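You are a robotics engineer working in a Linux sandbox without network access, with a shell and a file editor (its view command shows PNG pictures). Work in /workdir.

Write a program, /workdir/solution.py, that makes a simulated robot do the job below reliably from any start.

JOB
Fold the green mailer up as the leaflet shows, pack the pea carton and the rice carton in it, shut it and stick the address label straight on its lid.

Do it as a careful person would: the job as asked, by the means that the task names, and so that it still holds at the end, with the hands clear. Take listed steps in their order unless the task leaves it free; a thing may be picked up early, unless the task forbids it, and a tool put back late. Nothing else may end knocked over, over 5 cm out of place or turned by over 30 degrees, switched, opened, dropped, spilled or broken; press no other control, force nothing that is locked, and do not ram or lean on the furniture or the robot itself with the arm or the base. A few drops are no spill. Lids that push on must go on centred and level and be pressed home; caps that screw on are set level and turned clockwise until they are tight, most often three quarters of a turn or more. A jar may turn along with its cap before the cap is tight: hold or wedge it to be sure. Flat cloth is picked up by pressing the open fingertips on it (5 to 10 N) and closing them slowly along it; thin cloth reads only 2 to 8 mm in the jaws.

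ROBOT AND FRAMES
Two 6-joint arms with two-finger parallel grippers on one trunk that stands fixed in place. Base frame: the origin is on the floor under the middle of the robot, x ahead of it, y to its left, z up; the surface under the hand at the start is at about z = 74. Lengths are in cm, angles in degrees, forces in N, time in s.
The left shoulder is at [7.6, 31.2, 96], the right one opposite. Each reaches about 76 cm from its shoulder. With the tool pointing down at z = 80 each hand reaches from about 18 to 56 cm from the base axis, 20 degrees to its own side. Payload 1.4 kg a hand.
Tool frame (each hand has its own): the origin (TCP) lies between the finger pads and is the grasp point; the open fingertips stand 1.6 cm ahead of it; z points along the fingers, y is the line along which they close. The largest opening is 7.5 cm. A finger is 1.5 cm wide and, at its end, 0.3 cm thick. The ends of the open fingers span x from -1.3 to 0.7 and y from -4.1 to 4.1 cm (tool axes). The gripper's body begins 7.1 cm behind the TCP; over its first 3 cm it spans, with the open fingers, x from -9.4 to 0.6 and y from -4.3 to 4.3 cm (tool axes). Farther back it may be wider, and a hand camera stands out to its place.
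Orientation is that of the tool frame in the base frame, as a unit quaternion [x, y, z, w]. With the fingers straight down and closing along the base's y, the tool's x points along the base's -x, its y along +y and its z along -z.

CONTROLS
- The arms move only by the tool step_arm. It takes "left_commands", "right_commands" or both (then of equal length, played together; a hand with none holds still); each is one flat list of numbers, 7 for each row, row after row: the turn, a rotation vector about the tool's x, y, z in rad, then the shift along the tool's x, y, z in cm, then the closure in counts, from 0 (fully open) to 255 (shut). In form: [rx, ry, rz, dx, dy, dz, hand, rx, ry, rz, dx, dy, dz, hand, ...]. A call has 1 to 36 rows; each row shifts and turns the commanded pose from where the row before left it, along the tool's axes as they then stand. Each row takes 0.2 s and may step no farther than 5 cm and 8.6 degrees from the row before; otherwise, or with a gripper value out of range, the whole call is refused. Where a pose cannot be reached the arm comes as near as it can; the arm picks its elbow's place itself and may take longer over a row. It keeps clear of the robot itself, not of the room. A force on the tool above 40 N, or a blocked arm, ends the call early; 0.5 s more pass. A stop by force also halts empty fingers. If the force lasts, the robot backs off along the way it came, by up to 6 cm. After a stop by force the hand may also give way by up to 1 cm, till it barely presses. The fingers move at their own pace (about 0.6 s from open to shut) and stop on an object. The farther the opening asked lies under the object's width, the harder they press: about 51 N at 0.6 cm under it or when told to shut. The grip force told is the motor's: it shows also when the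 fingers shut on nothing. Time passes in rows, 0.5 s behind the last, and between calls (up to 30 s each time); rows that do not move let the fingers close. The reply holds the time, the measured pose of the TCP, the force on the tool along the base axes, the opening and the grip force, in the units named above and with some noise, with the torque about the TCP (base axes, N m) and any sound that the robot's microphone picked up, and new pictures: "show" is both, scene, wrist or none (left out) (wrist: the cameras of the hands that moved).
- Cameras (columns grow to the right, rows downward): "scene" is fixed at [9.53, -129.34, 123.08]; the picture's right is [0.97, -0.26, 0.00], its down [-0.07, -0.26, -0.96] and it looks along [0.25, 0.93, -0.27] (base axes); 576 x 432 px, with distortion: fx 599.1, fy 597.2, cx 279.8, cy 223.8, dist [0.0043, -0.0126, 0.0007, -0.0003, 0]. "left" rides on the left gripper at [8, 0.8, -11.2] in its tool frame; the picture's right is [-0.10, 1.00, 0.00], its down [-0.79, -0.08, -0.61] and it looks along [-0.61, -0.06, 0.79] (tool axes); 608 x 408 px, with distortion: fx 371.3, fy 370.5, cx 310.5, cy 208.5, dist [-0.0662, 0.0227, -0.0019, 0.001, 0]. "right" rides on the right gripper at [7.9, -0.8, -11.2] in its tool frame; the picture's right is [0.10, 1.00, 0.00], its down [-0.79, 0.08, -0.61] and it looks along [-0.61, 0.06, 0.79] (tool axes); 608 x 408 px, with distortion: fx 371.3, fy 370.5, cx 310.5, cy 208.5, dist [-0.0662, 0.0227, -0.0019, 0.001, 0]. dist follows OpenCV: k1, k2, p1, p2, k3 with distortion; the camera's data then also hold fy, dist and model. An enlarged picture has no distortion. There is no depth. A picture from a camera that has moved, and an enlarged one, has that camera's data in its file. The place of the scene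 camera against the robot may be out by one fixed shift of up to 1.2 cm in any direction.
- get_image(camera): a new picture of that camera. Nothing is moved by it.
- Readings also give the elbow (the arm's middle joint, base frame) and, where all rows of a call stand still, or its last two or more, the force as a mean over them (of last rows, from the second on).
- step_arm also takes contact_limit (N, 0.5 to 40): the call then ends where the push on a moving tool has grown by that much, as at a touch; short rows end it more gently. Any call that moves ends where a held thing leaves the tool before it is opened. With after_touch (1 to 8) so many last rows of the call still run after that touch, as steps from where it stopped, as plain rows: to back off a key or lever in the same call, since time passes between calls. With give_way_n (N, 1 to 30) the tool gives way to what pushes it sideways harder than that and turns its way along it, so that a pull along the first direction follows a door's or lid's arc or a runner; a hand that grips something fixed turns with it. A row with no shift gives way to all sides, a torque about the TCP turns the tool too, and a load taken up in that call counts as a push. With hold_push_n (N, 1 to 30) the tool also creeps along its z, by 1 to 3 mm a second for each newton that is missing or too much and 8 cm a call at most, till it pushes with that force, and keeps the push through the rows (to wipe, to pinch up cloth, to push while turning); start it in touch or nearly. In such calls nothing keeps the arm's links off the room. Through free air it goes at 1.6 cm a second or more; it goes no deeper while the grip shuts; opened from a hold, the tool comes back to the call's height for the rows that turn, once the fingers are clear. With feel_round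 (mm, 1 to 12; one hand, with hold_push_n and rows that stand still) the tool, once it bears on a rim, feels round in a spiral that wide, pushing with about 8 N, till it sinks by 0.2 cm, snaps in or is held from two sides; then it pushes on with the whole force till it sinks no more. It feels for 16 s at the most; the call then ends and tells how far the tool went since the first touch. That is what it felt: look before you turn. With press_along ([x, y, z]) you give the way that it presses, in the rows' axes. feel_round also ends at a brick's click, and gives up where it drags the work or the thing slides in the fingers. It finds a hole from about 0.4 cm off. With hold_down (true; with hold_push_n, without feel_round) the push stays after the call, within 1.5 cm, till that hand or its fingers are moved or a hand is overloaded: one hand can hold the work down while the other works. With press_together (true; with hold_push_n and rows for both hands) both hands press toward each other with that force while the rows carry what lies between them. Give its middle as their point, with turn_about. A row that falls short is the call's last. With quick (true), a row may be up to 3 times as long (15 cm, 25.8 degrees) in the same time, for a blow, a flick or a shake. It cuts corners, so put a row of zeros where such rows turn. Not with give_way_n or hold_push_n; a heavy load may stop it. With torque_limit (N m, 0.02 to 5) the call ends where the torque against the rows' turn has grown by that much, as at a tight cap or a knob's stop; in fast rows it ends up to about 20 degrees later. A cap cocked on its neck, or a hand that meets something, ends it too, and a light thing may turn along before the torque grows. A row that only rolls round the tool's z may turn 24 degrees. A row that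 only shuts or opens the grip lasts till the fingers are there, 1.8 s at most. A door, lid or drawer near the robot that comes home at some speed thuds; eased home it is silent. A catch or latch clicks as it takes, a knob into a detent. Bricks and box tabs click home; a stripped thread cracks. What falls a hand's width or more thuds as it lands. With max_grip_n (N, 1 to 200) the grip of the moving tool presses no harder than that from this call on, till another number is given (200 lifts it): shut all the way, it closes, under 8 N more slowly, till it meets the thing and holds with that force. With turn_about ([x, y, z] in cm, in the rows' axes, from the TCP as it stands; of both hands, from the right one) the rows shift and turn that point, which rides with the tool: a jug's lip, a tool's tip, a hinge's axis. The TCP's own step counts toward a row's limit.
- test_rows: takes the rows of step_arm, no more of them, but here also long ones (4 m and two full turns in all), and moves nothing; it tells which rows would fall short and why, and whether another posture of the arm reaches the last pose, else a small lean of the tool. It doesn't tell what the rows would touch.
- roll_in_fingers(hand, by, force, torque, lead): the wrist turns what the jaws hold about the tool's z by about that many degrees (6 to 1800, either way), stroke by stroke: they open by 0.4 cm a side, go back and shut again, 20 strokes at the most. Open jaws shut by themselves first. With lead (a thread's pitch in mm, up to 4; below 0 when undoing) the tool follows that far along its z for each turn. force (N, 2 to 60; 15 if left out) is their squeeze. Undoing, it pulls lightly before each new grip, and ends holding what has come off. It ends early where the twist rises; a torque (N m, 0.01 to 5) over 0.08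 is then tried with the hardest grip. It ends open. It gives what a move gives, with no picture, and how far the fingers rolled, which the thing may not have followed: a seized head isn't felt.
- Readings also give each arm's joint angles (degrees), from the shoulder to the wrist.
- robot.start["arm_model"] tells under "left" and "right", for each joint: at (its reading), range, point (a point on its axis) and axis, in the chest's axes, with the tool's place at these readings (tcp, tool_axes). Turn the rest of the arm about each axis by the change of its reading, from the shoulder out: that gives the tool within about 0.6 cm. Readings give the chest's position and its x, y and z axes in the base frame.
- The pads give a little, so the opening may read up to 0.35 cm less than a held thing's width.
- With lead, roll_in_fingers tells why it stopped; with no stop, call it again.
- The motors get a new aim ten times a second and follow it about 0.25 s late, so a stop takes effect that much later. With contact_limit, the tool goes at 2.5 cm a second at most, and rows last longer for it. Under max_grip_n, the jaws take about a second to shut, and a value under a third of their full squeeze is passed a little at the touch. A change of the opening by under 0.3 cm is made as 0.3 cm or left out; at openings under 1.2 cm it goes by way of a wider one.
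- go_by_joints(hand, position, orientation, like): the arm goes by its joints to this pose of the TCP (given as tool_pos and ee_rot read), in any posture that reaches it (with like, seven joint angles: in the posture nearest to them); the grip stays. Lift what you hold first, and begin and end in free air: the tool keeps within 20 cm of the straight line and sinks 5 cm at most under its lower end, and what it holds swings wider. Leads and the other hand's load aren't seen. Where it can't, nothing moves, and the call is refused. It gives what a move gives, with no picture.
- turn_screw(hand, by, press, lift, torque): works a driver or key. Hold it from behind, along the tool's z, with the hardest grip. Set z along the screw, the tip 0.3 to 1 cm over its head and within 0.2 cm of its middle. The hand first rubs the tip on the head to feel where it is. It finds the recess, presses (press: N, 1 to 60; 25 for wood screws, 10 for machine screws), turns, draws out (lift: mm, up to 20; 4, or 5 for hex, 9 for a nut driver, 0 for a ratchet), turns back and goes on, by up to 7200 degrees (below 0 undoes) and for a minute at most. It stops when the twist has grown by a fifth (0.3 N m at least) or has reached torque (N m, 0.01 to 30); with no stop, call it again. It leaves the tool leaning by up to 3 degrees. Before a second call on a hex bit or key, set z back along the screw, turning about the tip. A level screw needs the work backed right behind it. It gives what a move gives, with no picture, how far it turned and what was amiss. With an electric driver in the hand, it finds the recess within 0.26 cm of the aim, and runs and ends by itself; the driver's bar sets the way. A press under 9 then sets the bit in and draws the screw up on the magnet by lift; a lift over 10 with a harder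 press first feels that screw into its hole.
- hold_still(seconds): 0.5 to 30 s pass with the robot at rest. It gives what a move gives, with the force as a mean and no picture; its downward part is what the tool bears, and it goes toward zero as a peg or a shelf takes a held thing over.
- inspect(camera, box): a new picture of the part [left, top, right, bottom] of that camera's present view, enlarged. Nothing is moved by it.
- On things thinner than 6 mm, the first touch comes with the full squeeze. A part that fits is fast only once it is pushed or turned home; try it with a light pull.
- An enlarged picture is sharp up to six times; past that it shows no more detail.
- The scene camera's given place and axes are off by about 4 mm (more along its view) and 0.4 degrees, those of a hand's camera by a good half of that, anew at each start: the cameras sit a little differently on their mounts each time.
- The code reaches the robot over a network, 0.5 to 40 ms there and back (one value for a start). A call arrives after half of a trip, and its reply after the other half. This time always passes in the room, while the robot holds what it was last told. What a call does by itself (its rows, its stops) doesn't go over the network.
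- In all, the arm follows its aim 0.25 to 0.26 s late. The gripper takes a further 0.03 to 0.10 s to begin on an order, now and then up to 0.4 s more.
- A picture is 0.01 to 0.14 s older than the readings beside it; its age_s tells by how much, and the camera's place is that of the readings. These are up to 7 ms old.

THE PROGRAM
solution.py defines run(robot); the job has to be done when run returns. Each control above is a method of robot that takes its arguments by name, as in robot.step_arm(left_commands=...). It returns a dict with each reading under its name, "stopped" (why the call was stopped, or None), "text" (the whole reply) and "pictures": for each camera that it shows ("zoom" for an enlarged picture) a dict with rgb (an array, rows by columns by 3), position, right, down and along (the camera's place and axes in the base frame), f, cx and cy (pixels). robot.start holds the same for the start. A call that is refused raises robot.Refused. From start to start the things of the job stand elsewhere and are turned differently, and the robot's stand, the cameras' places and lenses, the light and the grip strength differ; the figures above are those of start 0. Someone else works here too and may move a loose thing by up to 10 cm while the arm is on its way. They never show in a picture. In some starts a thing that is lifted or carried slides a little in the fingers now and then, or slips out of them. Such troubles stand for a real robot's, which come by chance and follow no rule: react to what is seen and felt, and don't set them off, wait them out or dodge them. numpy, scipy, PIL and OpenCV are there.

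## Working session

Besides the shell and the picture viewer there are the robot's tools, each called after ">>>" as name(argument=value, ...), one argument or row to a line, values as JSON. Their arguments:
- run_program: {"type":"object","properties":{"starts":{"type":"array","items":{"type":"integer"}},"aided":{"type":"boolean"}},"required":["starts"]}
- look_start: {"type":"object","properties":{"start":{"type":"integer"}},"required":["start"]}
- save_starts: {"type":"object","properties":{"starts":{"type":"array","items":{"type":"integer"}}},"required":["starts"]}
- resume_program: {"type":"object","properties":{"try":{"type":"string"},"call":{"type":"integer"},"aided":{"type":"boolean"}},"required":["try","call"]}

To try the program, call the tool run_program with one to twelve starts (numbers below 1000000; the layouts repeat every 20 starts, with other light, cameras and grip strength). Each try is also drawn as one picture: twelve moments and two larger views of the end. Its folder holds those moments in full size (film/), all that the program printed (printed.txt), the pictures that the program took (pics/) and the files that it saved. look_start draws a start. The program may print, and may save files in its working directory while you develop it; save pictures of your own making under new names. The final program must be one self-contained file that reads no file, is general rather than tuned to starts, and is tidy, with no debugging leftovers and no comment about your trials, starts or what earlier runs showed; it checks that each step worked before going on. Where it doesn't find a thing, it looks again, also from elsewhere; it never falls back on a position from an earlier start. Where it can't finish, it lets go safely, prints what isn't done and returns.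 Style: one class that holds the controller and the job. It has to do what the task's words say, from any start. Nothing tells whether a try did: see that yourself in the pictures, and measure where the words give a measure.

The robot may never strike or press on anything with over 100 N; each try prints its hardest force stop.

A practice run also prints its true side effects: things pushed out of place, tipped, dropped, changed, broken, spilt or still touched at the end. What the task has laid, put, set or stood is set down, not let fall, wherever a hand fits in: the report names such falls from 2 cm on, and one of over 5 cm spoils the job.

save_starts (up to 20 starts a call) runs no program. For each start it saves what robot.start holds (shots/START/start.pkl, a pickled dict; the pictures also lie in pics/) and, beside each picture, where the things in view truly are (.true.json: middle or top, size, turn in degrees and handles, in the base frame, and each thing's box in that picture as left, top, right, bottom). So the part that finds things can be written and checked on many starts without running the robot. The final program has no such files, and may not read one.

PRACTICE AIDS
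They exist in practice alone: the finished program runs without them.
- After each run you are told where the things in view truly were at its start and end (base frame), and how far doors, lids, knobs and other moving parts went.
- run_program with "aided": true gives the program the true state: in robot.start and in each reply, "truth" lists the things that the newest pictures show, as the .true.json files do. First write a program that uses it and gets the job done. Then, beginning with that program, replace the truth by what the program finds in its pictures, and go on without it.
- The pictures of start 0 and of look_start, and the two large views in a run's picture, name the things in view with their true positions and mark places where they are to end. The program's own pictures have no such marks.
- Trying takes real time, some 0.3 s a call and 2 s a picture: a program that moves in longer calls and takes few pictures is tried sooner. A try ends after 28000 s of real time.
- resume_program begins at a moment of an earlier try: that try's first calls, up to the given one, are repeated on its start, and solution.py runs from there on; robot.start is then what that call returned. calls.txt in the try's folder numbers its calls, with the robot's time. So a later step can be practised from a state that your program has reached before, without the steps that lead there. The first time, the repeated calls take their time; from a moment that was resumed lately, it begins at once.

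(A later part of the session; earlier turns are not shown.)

```bash
cd /workdir; for f in tools/s4.py tools/s5.py; do echo "#### $f"; cat $f; done
```

```text
#### tools/s4.py
HQ=V(-0.5,-3.5,0.3); RHOLD=H(14,26,80)
def hold(c,N=16,A=()):
    c.go(A=A,B=[P(HQ+(-2,-12,15),RHOLD),P(HQ+(0,-4,14),RHOLD)]); press(c,HQ,RHOLD,N,9)
def trim(c):
    R=H(25,15,90); RW=H(-2,62,90)
    c.go(A=[P((-6,-16,13),R),P((-9,-7,9),R),P((-8.7,-5,3.2),R),P((-6.8,-5,3.2),R,n=3),P((-6.5,-5,3.2),R,n=4,F=(4.5,0,-0.5)),P((-6.5,-5,3.2),R,n=3,F=(4.5,0,-0.5))]); c.say('trim front','A')
    c.go(A=[P((-8.7,-5,3.2),R,n=3),P((-9,-8,9),R),P((-2,-19,14),H(10,45,90),6),P((6.3,-16,14),RW,6),P((6.3,-10.4,12.3),RW,6),P((5.3,-10.4,12.3),RW,0.9,n=5,F=(-1.5,0,0)),P((5.3,-10.4,12.3),RW,0.9,n=4,F=(-1.5,0,0))]); c.say('trim back','A')
    c.go(A=[P((5.8,-10.4,12.3),RW,5,n=3),P((5.8,-17,15),RW,5),P((0,-22,15),H(8,25,40),5)]); c.probe('trimmed')
U=-1.0
dirn=lambda a:V(0,-cosd(a),sind(a)); nrm=lambda a:V(0,sind(a),cosd(a))
G=lambda f,i:rx(i)@H(f)
def SS(c,a,t=0): k=c.A[0]; return {k+'ow':a,k+'wt':min(t,90),k+'iw':max(t-90,0),**({k+'fe':90,k+'be':90} if a>70 else {})}
def sideup(c,tries=((8,14,7),(4,10,7),(11,12,8),(1,6,8),(7,18,9),(-2,10,9))):
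    at=lambda a,t,r:V(U,-10.3,0.15)+5.5*dirn(a)+r*dirn(a+t); S=lambda *a:SS(c,*a)
    c.go(A=[P((U,-23,15),H(8,2),5,-1)])
    for i,fw,N in tries:
        R=lambda t:G(fw+(31-fw)*min(t/70,1),i-0.14*t); e=V(U,-21.5,0)
        up=lambda t,n:P(at(5*min(t/20,1),t,5.7)-V(0,0,0.15),R(t),5,-1,n=n,F=-N*dirn(t)+3*nrm(t),**S(0,t))
        c.go(A=[P((U,-22.9,1.5),R(0),5,-1),P((U,-22.6,0),R(0),5,-1,n=3,F=(0,0,-3)),P(e,R(0),5,-1,n=4,F=(0,N+1,-3)),P(e,R(0),5,-1,n=2,F=(0,N,-1))]); a=c.where(c.A)
        c.go(A=[up(t,3) for t in (8,18,30)]); b=c.where(c.A); ok=b[1]-a[1]<1.9; print('lift',i,fw,N,a,b-a,ok)
        if not ok: c.go(A=[P(b+V(0,0,1),R(20),5,-1),P((U,-23,4),R(0),5,-1)]); c.look(); continue
        c.go(A=[up(t,2) for t in (45,60,75,82)]); c.say('82','A')
        pin=lambda a,t,w=0,r=2.9,f=0,n=2,d=0,F=(0,0,0):P(at(a,t,r)+d*nrm(a+t),G(31,90-a-t),w,f,n=n,F=F,**S(a,t))
        c.go(A=[P(at(0,70,5.9),R(70),5,-1,n=2,F=-2*dirn(70)),P(at(0,45,7.2),G(28,5),5,-1,n=2,**S(0,45)),P(at(0,20,6.5),G(25,25),5,-1,**S(0,45)),P(at(0,20,3.4),G(28,30),5,-1,n=3,**S(0,55))]);
        c.go(A=[pin(0,58,0,f=-1,n=5),pin(0,60,n=3)]); c.say('pinch','A')
        if c.r[c.A+'_width']>0.1: break
        c.go(A=[pin(0,60,5,8)]); c.look()
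    else: return False
    c.go(A=[pin(a,t,F=2*nrm(a)) for a,t in ((12,58),(25,52),(45,42),(65,30),(86,15))]); c.say('raised','A'); c.wait(2)
    c.go(A=[pin(70,15),pin(58,20,4,n=4),pin(58,20,4,8)]); return True
def roll(c):
    S=lambda *a:SS(c,*a)
    def two(a,i,w,r=4.2,f=3,n=2,t=90,dn=0):
        return P(V(U,-10.3,0)+r*dirn(a)-0.3*nrm(a),G(30,i),w,-1,n=n,F=f*nrm(a)-(0,0,dn),**S(max(a,45),t))
    inner=lambda v,z,i,w,t,f=0:P((U,v,z),G(30,i),w,1,n=2,F=(0,f,0),**S(45,t))
    c.go(A=[inner(-19.5,12,25,2,30),inner(-19.3,7.2,35,2,30),inner(-14.5,7.2,48,4,50,1),inner(-11.5,7.2,52,6,75,2),two(42,52,6,3.7,3,t=95),two(62,52,5.8,3.5,4),two(76,50,5.5,3.2,5),two(88,46,5.3,2.8,5,dn=2)]); c.say('90','A')
    c.go(A=[two(88,i,w,r,4,3,t=t,dn=6) for i,w,r,t in ((34,5.2,2.4,90),(20,4.8,2.3,110),(8,4.2,2.3,130),(0,3.2,2.0,150))]); c.say('150','A')
    fin=lambda w,z,i=0,n=4,dn=0,f=0:P((U,-10.45,z),G(30,i),w,-1,n=n,F=(0,f,-dn),**S(90,170))
    if c.where(c.A)[2]>3.7: c.go(A=[fin(3,9)]); return False
    c.go(A=[fin(2.9,1.3,dn=3,f=1),fin(2.9,1.3,dn=2,f=1,n=2)]); c.say('low','A')
    shut=lambda z,i=0,dn=0,n=4,w=0:P((U,-10.0,z),G(30,i),w,n=n,F=(0,0,-dn),**S(90,180))
    c.go(A=[shut(1.3),shut(1.3)]); c.say('shut','A')
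    c.go(A=[shut(1.3),shut(0.4,dn=12),shut(0.4,dn=12)],max_grip_n=5); ok='click' in c.r['text']
    c.go(A=[shut(0.8),shut(0.8,w=2.5),P((U,-10,9),H(30),2.5,n=4)],max_grip_n=200); c.snap('open'); c.look(); return ok
def unhold(c): c.go(B=lift(c,HQ,RHOLD))
#### tools/s5.py
def pack(c,name,v):
    c.use('left'); t=c.T[name]; box=(c.o,c.phi); o=V(*t['centre'][:2],74.9); best=None; a=c.arm['left']
    for roll_ in (0,4,-4,8,-8,12,-12,16,-16):
        for yaw in (t['yaw'],t['yaw']+180):
            R=rz(yaw)@MIR@G(30,roll_)@MIR; j,ep,er=c.solve('left',o+rz(yaw)@V(-1,0,2),R)
            cost=ep*30+er*10+abs(roll_)+2*abs(j[5])
            if best is None or cost<best[0]: best=(cost,yaw,roll_)
    print(name,np.round(best,1)); yaw=(best[1]+180)%360-180; R=G(30,best[2]); c.at(o,yaw)
    c.go(A=[P((-3,0,16),R,7.5,z=0),P((-1.5,0,6),R,7.5,z=0),P((-1,0,2),R,7.5,z=0,n=4)]); c.go(A=[P((-1,0,2),R,0,z=0,n=6)],max_grip_n=20); c.say('got','A')
    c.go(A=[P((-1,0,5),R,0,z=0,n=2),P((-3,0,14),R,0,z=0)]); c.at(*box); R=H(30); F=(0,0,1)
    c.go(A=[P((-3,-10,15),R,0,z=0),P((-1.5,v,10),R,0,z=0,F=F),P((-1,v,8.3),R,0,z=0,F=F),P((-1,v,3.2),R,0,z=0,n=4,F=F),P((-0.5,v,2.3),R,0,z=0,n=3,F=(0,0,-2)),P((-0.5,v,2.3),R,0,z=0,n=2,F=(0,0,-2))]); c.say('set','A'); c.snap('set')
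    c.go(A=[P((-0.5,v,2.4),R,6.5,z=0,n=4),P((-1.5,v,9),R,6.5,z=0,n=3),P((-3,-12,15),R,6.5,z=0)],max_grip_n=200); c.look(); print(c.M.T@(c.T[name]['centre']-c.o),c.T[name]['yaw']-c.phi)
def lidpt(g,s,d,v):
    """lid at g degrees from shut; s along it, d in front of it"""
    return V(6.15-s*cosd(g)-d*sind(g),v,5.5+s*sind(g)-d*cosd(g))
def wings(c,top=100):
    both=lambda L:c.go(left=L,right=L)
    def w(om,wd=0,r=2.0,b=0,n=2,**k):
        R=rz(-om)@H(0,48,90); return P(lidpt(90,7,r*sind(om),-9.3-r*cosd(om))-b*R[:,2],R,wd,n=n,lw=om,llw=om,rlw=om,**k)
    both([w(0,5,b=9),w(0,5,b=4),w(0,5,n=3),w(0,0,n=4),w(0,0,n=2)]); c.say('wings','left','right')
    both([w(om,F=(0,0,-2)) for om in (20,40,60,80,top)]); c.say('wings','left','right'); c.snap('wings'); c.wait(2)
    both([w(80),w(62),w(60,4,n=3),w(60,4,b=6)]); c.snap('wings rest'); c.frame()
def follow(c,steps,f,gain=2.5,tol=0.35,tries=2,cap=20):
    """steps: hand -> (point, R, push direction, extra force, options)"""
    for st in steps:
        for _ in range(tries):
            c.go(**{h:[P(q,R,n=3,F=f[h]*V(*e)+F,**k)] for h,(q,R,e,F,k) in st.items()}); err={h:(q-c.where(h))@V(*e) for h,(q,R,e,F,k) in st.items()}
            for h in st: f[h]=float(np.clip(f[h]+np.clip(gain*err[h],-2,3),0,cap))
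            if max(err.values())<tol: break
        if type(c.robot).__name__!='Dry': print('  ',*[f'{h[0]} f{f[h]:.0f} e{err[h]:.1f}' for h in st],end=';')
CQ=V(-2,-3.2,3.1); RC=H(18,24,80)
def holdc(c,A=()):
    c.go(A=A,B=[P(CQ+(-3,-12,13),RC),P(CQ+(-1,-3,10),RC)]); press(c,CQ,RC,14,5)
def flappt(a,wd=0,r=2.8,n=2,N=0,out=0,g=90,T=0,D=0):
    R=ry(-a-90+g)@H(0,50,90); q=lidpt(g,12+r*cosd(a),r*sind(a),-6.2-out)
    return P(q,R,wd,n=n,F=N*V(cosd(g),0,-sind(g))+T*V(sind(g),0,cosd(g))-(0,0,D),tf=a,lid=90-g)
def flap(c,top=108,back=30):
    f=flappt
    c.go(A=[f(0,5,out=10),f(0,5,out=4),f(0,5,n=3),f(0,0,n=4),f(0,0,n=2)]); c.say('flap','A')
    c.go(A=[f(k*top,N=2,g=90+k*back,T=5*min(1,0.3+2*k)) for k in np.linspace(0.15,1,6)]); c.say('flap','A'); c.wait(3)
    c.go(A=[f(88,g=108,T=1.5),f(68,g=94),f(54,g=86),f(54,3,g=88,n=4),f(54,3,g=88,out=6)]); c.snap('flap rest')
def wingtip(c,om,inw,g=90,out=0,gap=1.3,N=0,F=(0,0,0),n=2,r=3.2,w=None):
    d=r*sind(om)-0.15*cosd(om); Q=ry(g-90)
    return P(lidpt(g,7.2,d,-9.3-r*cosd(om)-0.15*sind(om)-out),Q@H(0,inw,90),w or d+0.15+gap,1,n=n,F=V(0,N*sind(om),0)+F,**{c.A[0]+'lw':om,'lid':90-g})
def squeeze(c,inw,top):
    for r in (2.6,2.0,3.0):
        w=lambda om,r=r,**k:wingtip(c,om,inw,r=r,**k)
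        c.go(A=[w(48,out=8),w(48,out=1.7,gap=1.6),w(55,gap=1.6),w(75,N=3.5,n=3,gap=1.5),w(95,N=6.5,n=3),w(115,N=7,gap=0.8,n=3),w(135,r+0.3,N=7,gap=0.3,n=3),w(150,3.2,N=6,gap=0,n=3),w(top,3.2,N=6,gap=0,n=3)],max_grip_n=20); c.say('squeezed','A'); c.snap('squeezed'); c.probe('squeezed')
        if 0.7<c.r[c.A+'_width']<2.4: return True
        c.go(A=[w(115,gap=3.5,n=3),w(90,out=3,gap=3.5),w(48,out=8)]); c.look()
def unsqueeze(c,inw,g=90):
    w=lambda om,**k:wingtip(c,om,inw,g,**k)
    c.go(A=[w(140,N=3,gap=0.3,n=3),w(115,N=2,gap=0.7,n=3),w(95,gap=1.9,n=3),w(90,out=2.5,gap=1.9),w(90,out=6,gap=1.9)],max_grip_n=200)
def tuck(c,r=3.3,inw=36):
    def st(g,a,fwd,w,N=0,T=0,up=0,n=3):
        d=r*sind(a)-0.15*cosd(a)
        return P(lidpt(g,12+r*cosd(a)+0.15*sind(a)+up,d,-1),H(fwd,inw,90),w,1,n=n,F=N*V(cosd(g),0,-sind(g))-T*V(sind(g),0,cosd(g)),lid=90-g,tf=a)
    bk=lambda g,fwd,w,T,up=0,n=3:P(lidpt(g,9,-0.15-up,-1),H(fwd,inw,90),w,-1,n=n,F=(0,0,-T),lid=90-g,tf=95)
    c.go(A=[P((0,-12,24),H(5,45,90),4),st(90,55,0,4,up=3.5),st(90,55,0,4),st(90,75,0,4,3),st(87,90,0,4,5)]); c.say('on','A')
    c.go(A=[st(78,96,0,4,5.5,1.5),st(66,102,0,3.9,5.5,2.3),st(56,110,2,3.7,5,2.3),st(46,118,11,3.45,4,2.3)]); c.say('46','A'); c.snap('46')
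    c.go(A=[st(36,120,20,3.45,3,2.3),st(26,120,30,3.45,2.5,2.3),st(19,120,35,3.45,2,2.3),st(14,118,36,3.5,2,2.5)]); c.say('14','A'); c.snap('14',size=30); c.probe('14')
    c.go(A=[bk(10,36,4.6,5),bk(5,36,6.5,7),bk(0,32,7,11),bk(0,32,7,11)]); c.say('home','A'); c.snap('home',size=30)
    R=H(12,24,90); q=V(-4.2,-1,5.65); c.go(A=[bk(0,32,7,0),bk(0,32,7,0,3),P(q+(0,0,3),R)]); c.probe('free'); c.frame()
    c.go(A=[P(q+(0,0,1),R),P(q,R,n=3),P(q,R,n=5,F=(0,0,-15)),P(q,R,n=4,F=(0,0,-15))]); c.say('press','A'); c.probe('press')
    c.go(A=lift(c,q,R,8)); c.snap('shut',size=30); c.wait(5); c.probe('shut'); c.frame()
def shut(c):
    wings(c)
    for h in ('right','left'):
        park(c); c.use(h); holdc(c); squeeze(c,60,160); c.wait(1.5); unsqueeze(c,60)
        if h=='right': c.go(B=lift(c,CQ,RC,8))
    c.probe('wings'); c.frame(); flap(c); c.go(B=lift(c,CQ,RC,8)+[PARK]); c.probe('flap'); c.frame(); tuck(c); park(c)
PARK=P((-4,-24,17),H(10,18,70),0)
def aim(c,h,eye,at):
    """put the hand's camera at eye, looking at the point at (base frame)"""
    z=V(*at)-eye; z/=np.linalg.norm(z); y=np.cross(z,V(0,0,-1)); y/=np.linalg.norm(y); best=None
    for k in (0,90,-90,45,-45):
        R=np.c_[np.cross(y,z),y,z]@rz(k)@ry(25); p=V(*eye)-R@V(8,0,-11.2); j,ep,er=c.solve(h,p,R)
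        if best is None or ep+er<best[0]-0.3: best=(ep+er,p,R)
    o,phi=c.o,c.phi; c.at((0,0,0),0); _,p,R=best
    c.go(**{h:[P(MIR@p,MIR@R@MIR,7.5,z=0) if h=='left' else P(p,R,7.5,z=0)]}); c.at(o,phi)
def label(c,inw=27):
    c.use('right'); t=c.T['address label']; box=(c.o,c.phi); c.at(t['centre'],t['yaw']+90)
    def fits(q,R): j,ep,er=c.solve('right',c.W(*q)-1.6*c.M@R[:,2],c.M@R); return ep<0.15 and er<1.5
    fw=next((f for f in (45,40,35,30) if fits((-5,0,-2),H(f,inw,-90)) and fits((-4,0,5),H(f,inw,-90))),25); print('label grip',fw)
    R=H(fw,inw,-90); e=V(-sind(fw),0,cosd(fw)); HG=V(-1.55,0,0); z=-1.4*cosd(fw)/sind(fw); w=min((1.4-z)/sind(fw),7.5)
    c.go(A=[P((-8,0,9),R,w,-1),P((-7,0,z),R,w,-1),P((-3.5,0,z),R,w,-1,n=3),P((-3.3,0,1.0),R,w-1,-1,n=4),P(HG+1.4*e,R,0.5,n=5),P(HG+1.4*e,R,0.5,n=2)]); c.snap('round',cam='right')
    c.go(A=[P(HG,R,0.5,n=4,F=-3*e)]); q=c.where(c.A)+0.3*e; c.go(A=[P(q,R,0.5,n=2),P(q,R,0,n=6)]); c.say('pinch','A'); q=c.where(c.A)
    for a in (-19,19,-26,26):
        c.go(A=[P(q,R@rz(a),n=5),P(q,R,n=4),P(q+(0,0,1.8),R,n=4)]); c.say(f'twist{a}','A')
        if c.where(c.A)[2]-q[2]>1.2: break
        c.go(A=[P(q,R,n=3)])
    c.go(A=[P(q+(-1,0,9),R)]); c.snap('off',cam='right'); c.at(*box); R=H(40,inw,-90); v=-2
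    arc=lambda t,up=0,n=3,N=0:P((4.75-6.0*cosd(t),v,5.75+6.0*sind(t)+up),R,n=n,F=(0,0,-N))
    c.go(A=[arc(50,6),arc(50,1.5)]); c.snap('over',q=(0,0,8),size=30)
    for t in (50,35,18): c.go(A=[arc(t)]); c.snap(f't{t}',q=(0,0,8),size=28); print(c.M.T@(c.T['address label']['centre']-c.o))
    c.go(A=[arc(2,N=3)]); c.say('laid','A'); c.snap('laid',q=(0,0,8),size=28)
    RB=H(0,42,90); q=V(3,-0.5,5.65); c.go(B=[P(q+(0,-10,10),RB)]); press(c,q,RB,10,5); m=c.where(c.A)
    c.go(A=[P(m,R,1,n=4),P(m+4*V(-sind(40),0,cosd(40)),R,1,n=5),P((-9,-8,14),R,1)]); c.snap('free',q=(0,0,6),size=28)
    c.go(B=lift(c,q,RB,6)); c.snap('label',q=(0,0,6),size=28); print(c.M.T@(c.T['address label']['centre']-c.o),c.T['address label'])
def park(c):
    L=[P((-4,-24,17),H(10,18,70),0)]; c.go(left=L,right=L)
```

View /workdir/runs/068_start0/sheet0.png

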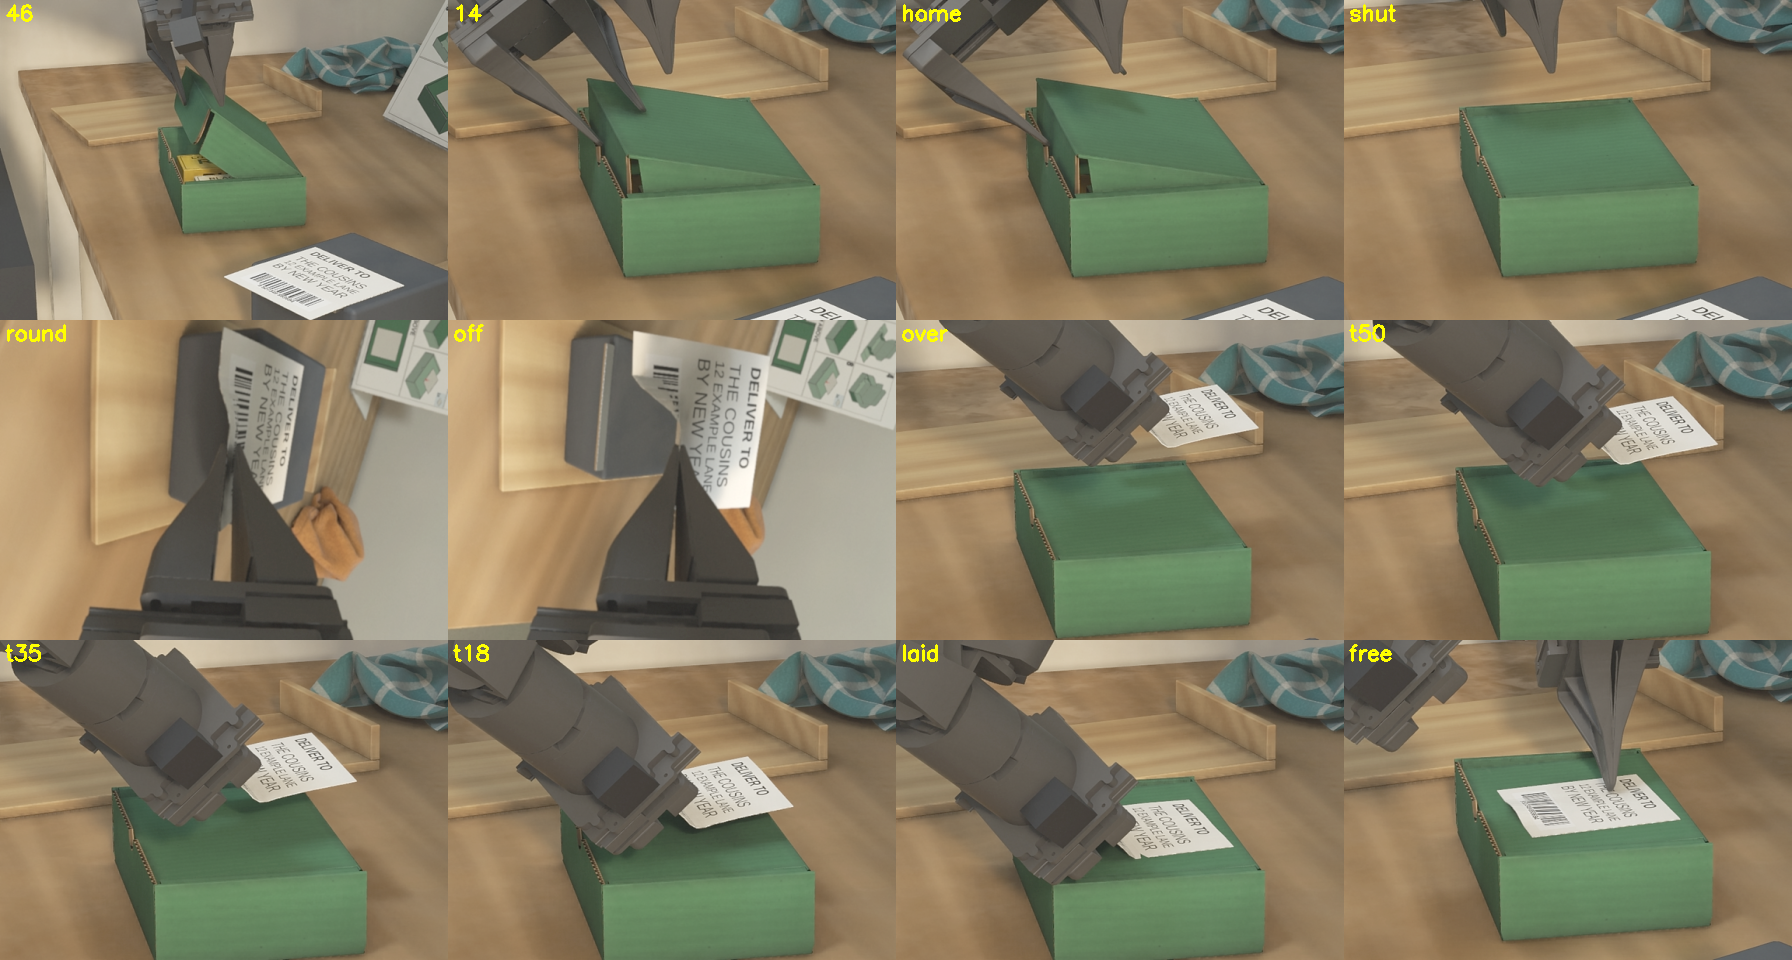

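```bash
cd /workdir; cat runs/068_start0/printed.txt | cut -c1-220; cat tools/dry.py tools/blank.py tools/body.py tools/mk.sh
```

```text
on L[ 2.2 -0.9 17.2] F[5 2 6] w3.91 t[ 0 36]
46 L[-3.9 -1.  11. ] F[2 2 4] w3.49 t[10 37]
[6] 46 bw=91 fw=90 lbe=90 liw=97 llw=91 low=90 lwt=82 l=48 rfe=90 riw=95 rlw=93 row=90 rwt=84 tf=111 | 40.9 -1.9 -5.0 
14 L[-4.7 -0.7  5.4] F[-3 -2  7] w3.45 t[36 37]
[8] 14 bw=91 fw=90 lbe=90 liw=97 llw=91 low=90 lwt=82 l=76 rfe=90 riw=95 rlw=93 row=90 rwt=84 tf=104 | 41.8 -2.0 -4.0 
[11] 14 bw=91 fw=90 lbe=90 liw=97 llw=91 low=90 lwt=82 l=76 rfe=90 riw=95 rlw=93 row=90 rwt=84 tf=104
home L[ 0.  -1.3  8.9] F[-4 -6 22] w6.89 t[42 36]
[13] home bw=90 fw=90 lbe=90 liw=97 llw=91 low=90 lwt=82 l=77 rfe=90 riw=95 rlw=93 row=90 rwt=84 tf=102 | 41.8 -2.0 -4.0 
[17] free bw=90 fw=89 lbe=90 lfe=90 liw=97 llw=91 low=90 lwt=82 l=77 rfe=90 riw=95 rlw=93 row=90 rwt=84 tf=98
press L[-4.6 -1.1  5. ] F[ 0  1 14] w0.00 t[11 24]
[21] press bw=91 fw=89 lbe=90 lfe=90 liw=97 llw=91 low=90 lwt=82 l=91 rfe=90 riw=95 rlw=93 row=90 rwt=84 tf=88
[23] shut bw=91 fw=89 lbe=90 lfe=90 liw=97 llw=91 low=90 lwt=82 l=91 rfe=90 riw=95 rlw=93 row=90 rwt=84 tf=88 | 41.7 -1.9 -5.0 
[27] shut bw=91 fw=89 lbe=90 lfe=90 liw=97 llw=91 low=90 lwt=82 l=91 rfe=90 riw=95 rlw=93 row=90 rwt=84 tf=88
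label grip 45
STOP stopped in row 36 (right hand): the held thing left the tool; the comm {'right': array([0.7, 0.9])}
   at stop L[ 28.9 -60.3   8.3] F[ 0  0 -1] w0.00 t[ 0 21] R[-2.5 -0.1  1.4] F[0 0 2] w0.49 t[46 27]
[31] round bw=91 fw=89 lbe=90 lfe=90 liw=97 llw=91 low=90 lwt=82 l=91 rfe=90 riw=95 rlw=93 row=90 rwt=84 tf=88 | 41.7 -1.9 -5.0 
pinch R[-2.2 -0.4  2.3] F[ 0 -2  1] w0.03 t[47 27]
twist-19 R[-1.9 -0.5  4.2] F[ 0 -1 -3] w0.03 t[45 27]
[36] off bw=91 fw=89 lbe=90 lfe=90 liw=97 llw=91 low=90 lwt=82 l=91 rfe=90 riw=95 rlw=93 row=90 rwt=84 tf=88 | 41.7 -1.9 -5.0 
[38] over bw=91 fw=89 lbe=90 lfe=90 liw=97 llw=91 low=90 lwt=82 l=91 rfe=90 riw=95 rlw=93 row=90 rwt=84 tf=88 | 41.7 -1.9 -5.0 
[40] t50 bw=91 fw=89 lbe=90 lfe=90 liw=97 llw=91 low=90 lwt=82 l=91 rfe=90 riw=95 rlw=93 row=90 rwt=84 tf=88 | 41.7 -1.9 -5.0 
[ 3.1 -0.4 11.3]
[42] t35 bw=91 fw=89 lbe=90 lfe=90 liw=97 llw=91 low=90 lwt=82 l=91 rfe=90 riw=95 rlw=93 row=90 rwt=84 tf=88 | 41.7 -1.9 -5.0 
[ 2.  -0.4 10.1]
[44] t18 bw=91 fw=89 lbe=90 lfe=90 liw=97 llw=91 low=90 lwt=82 l=91 rfe=90 riw=95 rlw=93 row=90 rwt=84 tf=88 | 41.7 -1.9 -5.0 
[ 1.3 -0.6  8.5]
laid R[-1.6 -2.6  5.3] F[ 0 -3  7] w0.03 t[39 26]
[46] laid bw=91 fw=89 lbe=90 lfe=90 liw=97 llw=91 low=90 lwt=82 l=92 rfe=90 riw=95 rlw=93 row=90 rwt=84 tf=88 | 41.8 -1.8 -5.0 
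   short right 0.1cm 4deg
[51] free bw=91 fw=89 lbe=90 lfe=90 liw=97 llw=91 low=90 lwt=82 l=92 rfe=90 riw=95 rlw=93 row=90 rwt=84 tf=88 | 41.8 -1.9 -4.0 
[53] label bw=91 fw=89 lbe=90 lfe=90 liw=97 llw=91 low=90 lwt=82 l=92 rfe=90 riw=95 rlw=93 row=90 rwt=84 tf=88 | 41.8 -1.9 -4.0 
[ 0.6 -1.   5.4] {'name': 'address label', 'centre': [42.2, -2.9, 79.4], 'size': [10.0, 9.2, 0.0], 'yaw': -91.0, 'tilt': 2, 'foot_top_z': [79.2, 79.6]}
[ 9.2 18. ]
"""dry.py x,y,phi[,key=angle..] : kinematic dry run of solution.py"""
import sys,pickle,importlib.util; sys.path.insert(0,'/workdir/tools')
from body import *
from blank import clouds
from lib3 import rz
from scipy.spatial import cKDTree
class Dry:
    class Refused(Exception): pass
    def __init__(s,x,y,phi=0):
        s.start=pickle.load(open('/workdir/shots/9/start.pkl','rb')); s.want={}; s.ang={}; s.worst={}; s.a0={}; s.k=0
        s.truth=[dict(name='green mailer',centre=[x,y,74.1],yaw=phi-90,tilt=0)]+[dict(name=n,centre=c,yaw=w) for n,c,w in (('pea carton',[40,35,76.3],-80),('rice carton',[51,36,76.3],-85),('address label',[37,-44,82.4],-67))]
        s.A={h:Arm(s.start,h) for h in ('left','right')}; s.q={h:a.q0 for h,a in s.A.items()}; s.w={h:7.5 for h in s.A}; s.t=0; s.n=0
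        s.c={h:(np.array(s.start[h+'_tool_pos']),Rot.from_quat(s.start[h+'_ee_rot']).as_matrix()) for h in s.A}
    def reply(s):
        r=dict(s.start,truth=s.truth,text='',stopped=None,clock=s.t)
        for h in s.A: c=s.A[h].fk(s.want[h]) if h in s.want else s.c[h]; r[h+'_tool_pos']=c[0]; r[h+'_ee_rot']=Rot.from_matrix(c[1]).as_quat(); r[h+'_width']=max(s.w[h],0.26); r[h+'_grasp_force']=0
        return r
    def get_image(s,**k): return dict(s.reply(),pictures=s.start['pictures'])
    def hold_still(s,seconds): s.t+=seconds; return s.reply()
    def note(s,key,v,lim,txt):
        if v<lim and v<s.worst.get(key,(1e9,))[0]: s.worst[key]=(v,txt)
    def check(s,c,seg,f):
        tgt={}; [tgt.update(b.get('S',{})) for a,b,rv in seg.values()]
        ang=dict(s.ang,**{k:s.ang.get(k,0)+f*(v-s.ang.get(k,0)) for k,v in tgt.items()}); s.k+=1
        if f==1: s.ang=ang
        elif s.k%2: return
        S={h:spheres(s.A[h],c.q[h],seg[h][0]['w']+f*(seg[h][1]['w']-seg[h][0]['w']) if h in seg else c.t[h]['w'],h) for h in s.A}
        g=gap(*S.values()); s.note('touch',g[0],1.5,g[1]+f' r{s.k}'); Cl=clouds(ang); names=sum([[n]*len(v) for n,v in Cl.items()],[]); tree=cKDTree(np.vstack(list(Cl.values()))@rz(s.truth[0]['yaw']+90).T+s.truth[0]['centre']-[0,0,0.1])
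        for h in S:
            for part,sp in S[h].items():
                if part=='finger': sp=sp[sp[:,3]>0.75]
                d,i=tree.query(sp[:,:3]); d=d-sp[:,3]-0.15; j=d.argmin(); s.note(h[0].upper()+':'+names[i[j]],d[j],0.5,f'{part} r{s.k}')
                s.note(h[0].upper()+':table',(sp[:,2]-sp[:,3]).min()-74,1,f'{part} r{s.k}')
    def step_arm(s,left_commands=None,right_commands=None,**k):
        rows={h:np.reshape(v,(-1,7)) for h,v in (('left',left_commands),('right',right_commands)) if v}; s.n+=1
        n=len(next(iter(rows.values()))); s.t+=0.2*n+0.5
        for i in range(n):
            for h,v in rows.items():
                p,R=s.c[h]; s.c[h]=(p+R@v[i,3:6],R@Rot.from_rotvec(v[i,:3]).as_matrix()); s.w[h]=7.5*(1-v[i,6]/255); q=s.q[h]
                s.q[h],e,m=s.A[h].ik(*s.c[h],q); s.note(h+' ik',-e,-0.1,f'r{i}'); s.note(h+' joint',m.min(),1.5,f'j{m.argmin()+1} r{i}'); d=np.degrees(abs(s.q[h]-q)); s.note(h+' speed',-d.max(),-16,f'j{d.argmax()+1} r{i}')
            if i%2 and i<n-1: continue
            S={h:spheres(s.A[h],s.q[h],s.w[h],h) for h in s.A}
            g=gap(*[{k:v for k,v in S[h].items() if k in('wrist','m5','m4','fore')} for h in S]); s.note('arms',g[0],3,g[1]+f' r{i}')
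            for h in rows:
                g=boxgap(S[h],np.array([5,0,82.5]),np.eye(3),np.array([12,45,2.5]),('upper','fore')); s.note(h+' platform',g[0],1.2,g[1]+f' r{i}')
        if s.worst: print(f'  call {s.n}/{s.k}:','; '.join(f'{k} {v:.1f} {t}' for k,(v,t) in s.worst.items()))
        s.worst={}; s.k=0
        return s.reply()
if __name__=='__main__':
    sp=importlib.util.spec_from_file_location('sol','/workdir/solution.py'); m=importlib.util.module_from_spec(sp); sp.loader.exec_module(m)
    for a in sys.argv[1:]:
        print('==',a); d=Dry(*map(float,a.split(','))); m.run(d); print('t',round(d.t))
import numpy as np
from scipy.spatial.transform import Rotation as Rot
def turn(axis,a): return Rot.from_rotvec(np.radians(a)*np.array(axis,float)).as_matrix()
mir=lambda P:[(u,-v) for u,v in P[::-1]]
# name: parent, hinge point, axis, outline (flat coords)
PAN={'base':(None,(6.15,0),(0,1,0),[(-6.15,-10.3),(6.15,-10.3),(6.15,10.3),(-6.15,10.3)]),
 'fw':('base',(-6.15,0),(0,1,0),[(-11.48,-10),(-6.15,-10),(-6.15,10),(-11.48,10)]),
 'bw':('base',(6.15,0),(0,-1,0),[(6.15,-10),(11.5,-10),(11.5,10),(6.15,10)]),
 'lid':('bw',(11.5,0),(0,-1,0),[(11.5,-9.3),(23.5,-9.3),(23.5,9.3),(11.5,9.3)]),
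 'tf':('lid',(23.5,0),(0,-1,0),(lambda P:P+mir(P))([(28.15,6.65),(27.42,8.2),(26.1,8.75),(23.5,8.78)]))}
for k,g in (('l',1),('r',-1)):
    m=lambda P:[(u,v*g) for u,v in P]; ear=[(6.45,10),(11.26,10),(11.05,13.3),(9.7,15.78),(6.5,15.79)]
    PAN[k+'be']=('bw',(0,10*g),(g,0,0),m(ear)); PAN[k+'fe']=('fw',(0,10*g),(g,0,0),m([(-u,v) for u,v in ear]))
    PAN[k+'ow']=('base',(0,10.3*g),(g,0,0),m([(-6.2,10.3),(6.2,10.3),(6.2,15.7),(-6.2,15.7)]))
    PAN[k+'wt']=(k+'ow',(0,15.7*g),(g,0,0),m([(-5.88,15.7),(5.88,15.7),(5.86,16.3),(-5.86,16.3)]))
    PAN[k+'iw']=(k+'wt',(0,16.3*g),(g,0,0),m([(-5.86,16.3),(5.86,16.3),(5.58,21.5),(-5.58,21.5)]))
    PAN[k+'lw']=('lid',(0,9.3*g),(g,0,0),m([(11.82,9.3),(22.8,9.3),(21.26,13.6),(16.76,13.6),(14.15,12.27),(12.36,10.73)]))
def place(ang):
    T={None:(np.eye(3),np.zeros(3))}
    for n,(par,pt,ax,_) in PAN.items():
        R0,t0=T[par]; a=ang.get(n,ang.get(n[1:],0) if n[0] in 'lr' and n!='lid' else 0); R=turn(ax,a); p=np.array([*pt,0.15]); T[n]=(R0@R,t0+R0@(p-R@p))
    return T
def clouds(ang,step=0.7,cache={}):
    import cv2
    if not cache:
        for n,(_,_,_,P) in PAN.items():
            P=np.array(P,'f4'); lo,hi=P.min(0),P.max(0); G=np.stack(np.meshgrid(*[np.linspace(a,b,int((b-a)/step)+2) for a,b in zip(lo,hi)]),-1).reshape(-1,2)
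            G=G[[cv2.pointPolygonTest(P,(float(x),float(y)),True)>-0.02 for x,y in G]]; cache[n]=np.c_[G,G[:,0]*0+0.15]
    T=place(ang); return {n:cache[n]@T[n][0].T+T[n][1] for n in PAN}
import numpy as np
from kin import *
def line(a,b,r,n): return [(*(np.array(a)+(np.array(b)-np.array(a))*t),r) for t in np.linspace(0,1,n)]
def spheres(a,q,w,h):
    """name -> (n,4) spheres in base frame"""
    p,R,P,A=a.fk(q); o={}
    def tool(n,L): L=np.array(L,float); o[n]=np.c_[L[:,:3]@R.T+p,L[:,3]]
    f=[]
    for s in (1,-1):
        y=lambda t:s*(w/2+t)
        f+=line((0.3,y(.15),1.3),(-0.4,y(1),-5.5),0,6)+line((-0.4,y(.15),1.3),(-8.4,y(1),-5.5),0,8)+line((0,y(.15),1.3),(-4.4,y(1),-5.5),0,6)
    f=np.array(f); f[:,3]=0.3+(1.3-f[:,2])/6.8*0.7; tool('finger',f)
    tool('body',[(x,y,-7.5,1.5) for x in np.linspace(-8.2,-0.6,5) for y in np.linspace(-3.2,3.2,4)]+[(-8,0,-10,1.4)])
    tool('wrist',line((-4.4,0,-10),(-4.4,0,-17),2.9,5))
    cy=0.8 if h=='left' else -0.8
    tool('cam',[(8,cy,-11.2,1.7)]+line((-1,0,-11.5),(7,cy,-11.3),0.6,6))
    c=P[4]+A[4]*3.95; up=(P[3]-c); up-=A[3]*(up@A[3]); up/=np.linalg.norm(up)
    o['m5']=np.array(line(c-A[4]*4,c-A[4]*6.3,3.2,3)+line(c-A[4]*4+up*2,c-A[4]*6+up*2,2.4,2)+line(c+up*3.5,c+up*3.5+A[4]*2,2.2,2))
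    o['m4']=np.array(line(P[3]-A[3]*1.2,P[3]+A[3]*1.2,3.5,3))
    d=P[3]-P[2]; d/=np.linalg.norm(d); n=np.cross(A[3],d); n*=np.sign(n[2])
    o['fore']=np.array(line(P[3]-d*4,P[2]+n*4,3.5,9)); o['upper']=np.array(line(P[1],P[2],3.7,8))
    return o
def gap(o1,o2):
    best=(99,'')
    for n,a in o1.items():
        for m,b in o2.items():
            d=(np.linalg.norm(a[:,None,:3]-b[None,:,:3],axis=-1)-a[:,None,3]-b[None,:,3]).min()
            if d<best[0]: best=(d,n+'-'+m)
    return best
def boxgap(o,c,R,half,skip=()):
    best=(99,'')
    for n,a in o.items():
        if n in skip: continue
        d=np.abs((a[:,:3]-c)@R)-half; d=(np.linalg.norm(np.maximum(d,0),axis=1)+np.minimum(d.max(1),0)-a[:,3]).min()
        if d<best[0]: best=(d,n)
    return best
#!/bin/bash
cat /workdir/tools/lib3.py - > /workdir/solution.py
```

```bash
cd /workdir; python3 - <<'E'
import pickle
d=pickle.load(open('runs/023_start9/cal.pkl','rb')); print(type(d),len(d)); x=d[0]; print(type(x)); 
def show(x,p=''):
    if isinstance(x,dict):
        for k,v in x.items(): 
            if isinstance(v,dict): print(p,k); show(v,p+'  ')
            else: print(p,k,getattr(v,'shape',str(v)[:100]))
    elif isinstance(x,(list,tuple)):
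        for v in x: show(v,p+' ') if isinstance(v,dict) else print(p,getattr(v,'shape',str(v)[:100]))
show(x)
E
cat tools/geo.py tools/ortho0.py | head -60; df -h /workdir | tail -1
```

```text
<class 'dict'> 6
import numpy as np,json
HALF=[(28.15,0),(28.15,6.65),(27.42,8.2),(26.1,8.75),(23.55,8.78),(22.8,9.38),(21.26,13.6),(16.76,13.6),(14.15,12.27),(11.82,9.4),(11.26,10.2),(11.05,13.3),(9.7,15.78),(6.5,15.8),(5.88,15.85),(5.58,21.6),(-5.58,21.6),(-5.88,15.85),(-9.7,15.78),(-11.05,13.3),(-11.48,10.05),(-11.48,0)]
OUT=np.array(HALF+[(u,-v) for u,v in HALF[::-1]])
XE=dict(enumerate([24.5,22,34,28,24,25,25,19.5,19,20,24,28,33,25,20.5,24,29,25,23,23]))
def r2(a): a=np.radians(a); return np.array([[np.cos(a),-np.sin(a)],[np.sin(a),np.cos(a)]])
def truth(s):
    T={}
    for c in ('left','right','scene'):
        for t in json.load(open(f'/workdir/shots/{s}/pics/000_{c}.true.json'))['things']: T[t['name']]=t
    return T
def boards(T):
    a,b=T['pea carton'],T['rice carton']; m=(np.array(a['centre'][:2])+b['centre'][:2])/2; d=np.array(a['centre'][:2])-b['centre'][:2]
    yaw=np.degrees(np.arctan2(d[1],d[0])); box=np.array([(16,8.5),(16,-8.5),(-16,-8.5),(-16,8.5)])
    l=T['address label']; y=l['yaw']+90; c=np.array(l['centre'][:2])+r2(y)@[8.6,0]
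    return m+box@r2(yaw).T, c+box@r2(y).T
import pickle,numpy as np,cv2
out,T=pickle.load(open('runs/003_start8/z.pkl','rb'))
m=T['green mailer']; a=np.radians(m['yaw']+90); c=np.array(m['centre'])
R=np.array([[np.cos(a),-np.sin(a),0],[np.sin(a),np.cos(a),0],[0,0,1]])
for n,t in T.items():
    if 'moves' in t:
        print(n, 'c',np.round(R.T@(np.array(t['centre'])-c),1),'piv',np.round(R.T@(np.array(t['pivot'])-c),1),'ax',np.round(R.T@np.array(t['axis']),1),t['shut_open'],[np.round(R.T@(np.array(h)-c),1) for h in t.get('handles',[])])
    else: print(t)
S=24
xs=np.arange(32,-14,-1/S); ys=np.arange(24,-24,-1/S)
X,Y=np.meshgrid(xs,ys,indexing='ij')
P=np.stack([X,Y,np.zeros_like(X)+0.2],-1)@R.T+c
acc=np.zeros(X.shape+(3,)); w=np.zeros(X.shape)
for p in out[:9]:
    d=P-p['position']; z=d@p['along']
    u=(p['f']*(d@p['right'])/z+p['cx']).astype('f4'); v=(p['f']*(d@p['down'])/z+p['cy']).astype('f4')
    h,wd=p['rgb'].shape[:2]
    ok=(u>1)&(u<wd-2)&(v>1)&(v<h-2)
    acc+=cv2.remap(p['rgb'],u,v,cv2.INTER_LINEAR)*ok[...,None]; w+=ok
im=(acc/np.maximum(w,1)[...,None])
im=np.clip(im*1.5,0,255).astype('u1')
for x in range(-12,32,2):
    r=int((32-x)*S); cv2.line(im,(0,r),(15,r),(255,255,255)); cv2.putText(im,str(x),(16,r+4),0,0.4,(255,255,255))
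for y in range(-22,24,2):
    r=int((24-y)*S); cv2.line(im,(r,0),(r,15),(255,255,255)); cv2.putText(im,str(y),(r-6,28),0,0.4,(255,255,255))
cv2.imwrite('/tmp/a.png',im[...,::-1])
W=np.vstack([np.hstack([out[9]['rgb'][:430],out[10]['rgb'][:430]]),np.hstack([out[11]['rgb'][:430],out[12]['rgb'][:430]])])
cv2.imwrite('/tmp/b.png',W[...,::-1])
f=(acc/np.maximum(w,1)[...,None]).astype('f4')
g=cv2.GaussianBlur((f[...,1]-f[...,0])/(f.sum(-1)+1),(0,0),0.8)
mask=(g>0.02).astype('u1')
n,lab,st,_=cv2.connectedComponentsWithStats(mask); k=1+st[1:,4].argmax()
cs,h=cv2.findContours((lab==k).astype('u1'),cv2.RETR_CCOMP,cv2.CHAIN_APPROX_NONE)
cen=np.array([594.5,776.2]); a=np.arctan2(1.5,466)
Rr=np.array([[np.cos(a),np.sin(a)],[-np.sin(a),np.cos(a)]])
for cc in cs:
    if len(cc)<60: continue
    P=(cv2.approxPolyDP(cc,1.2,True)[:,0]-cen)@Rr.T/S
    print(' '.join('(%.2f,%.2f)'%(-p[1],-p[0]) for p in P))
/dev/vda        252G  2.4G   79G   3% /Traceback (most recent call last):
  File "<stdin>", line 2, in <module>
KeyError: 0
```

```bash
cd /workdir; python3 - <<'E'
import cv2,numpy as np
ims=[]
for i in range(20):
    im=cv2.imread(f'shots/{i}/pics/000_scene.png'); im=cv2.resize(im,(384,288),interpolation=cv2.INTER_AREA); cv2.putText(im,str(i),(5,20),0,0.7,(0,255,255),2); ims.append(im)
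cv2.imwrite('/tmp/s.png',np.vstack([np.hstack(ims[i:i+5]) for i in range(0,20,5)]))
E
```

```text
(no output)
```

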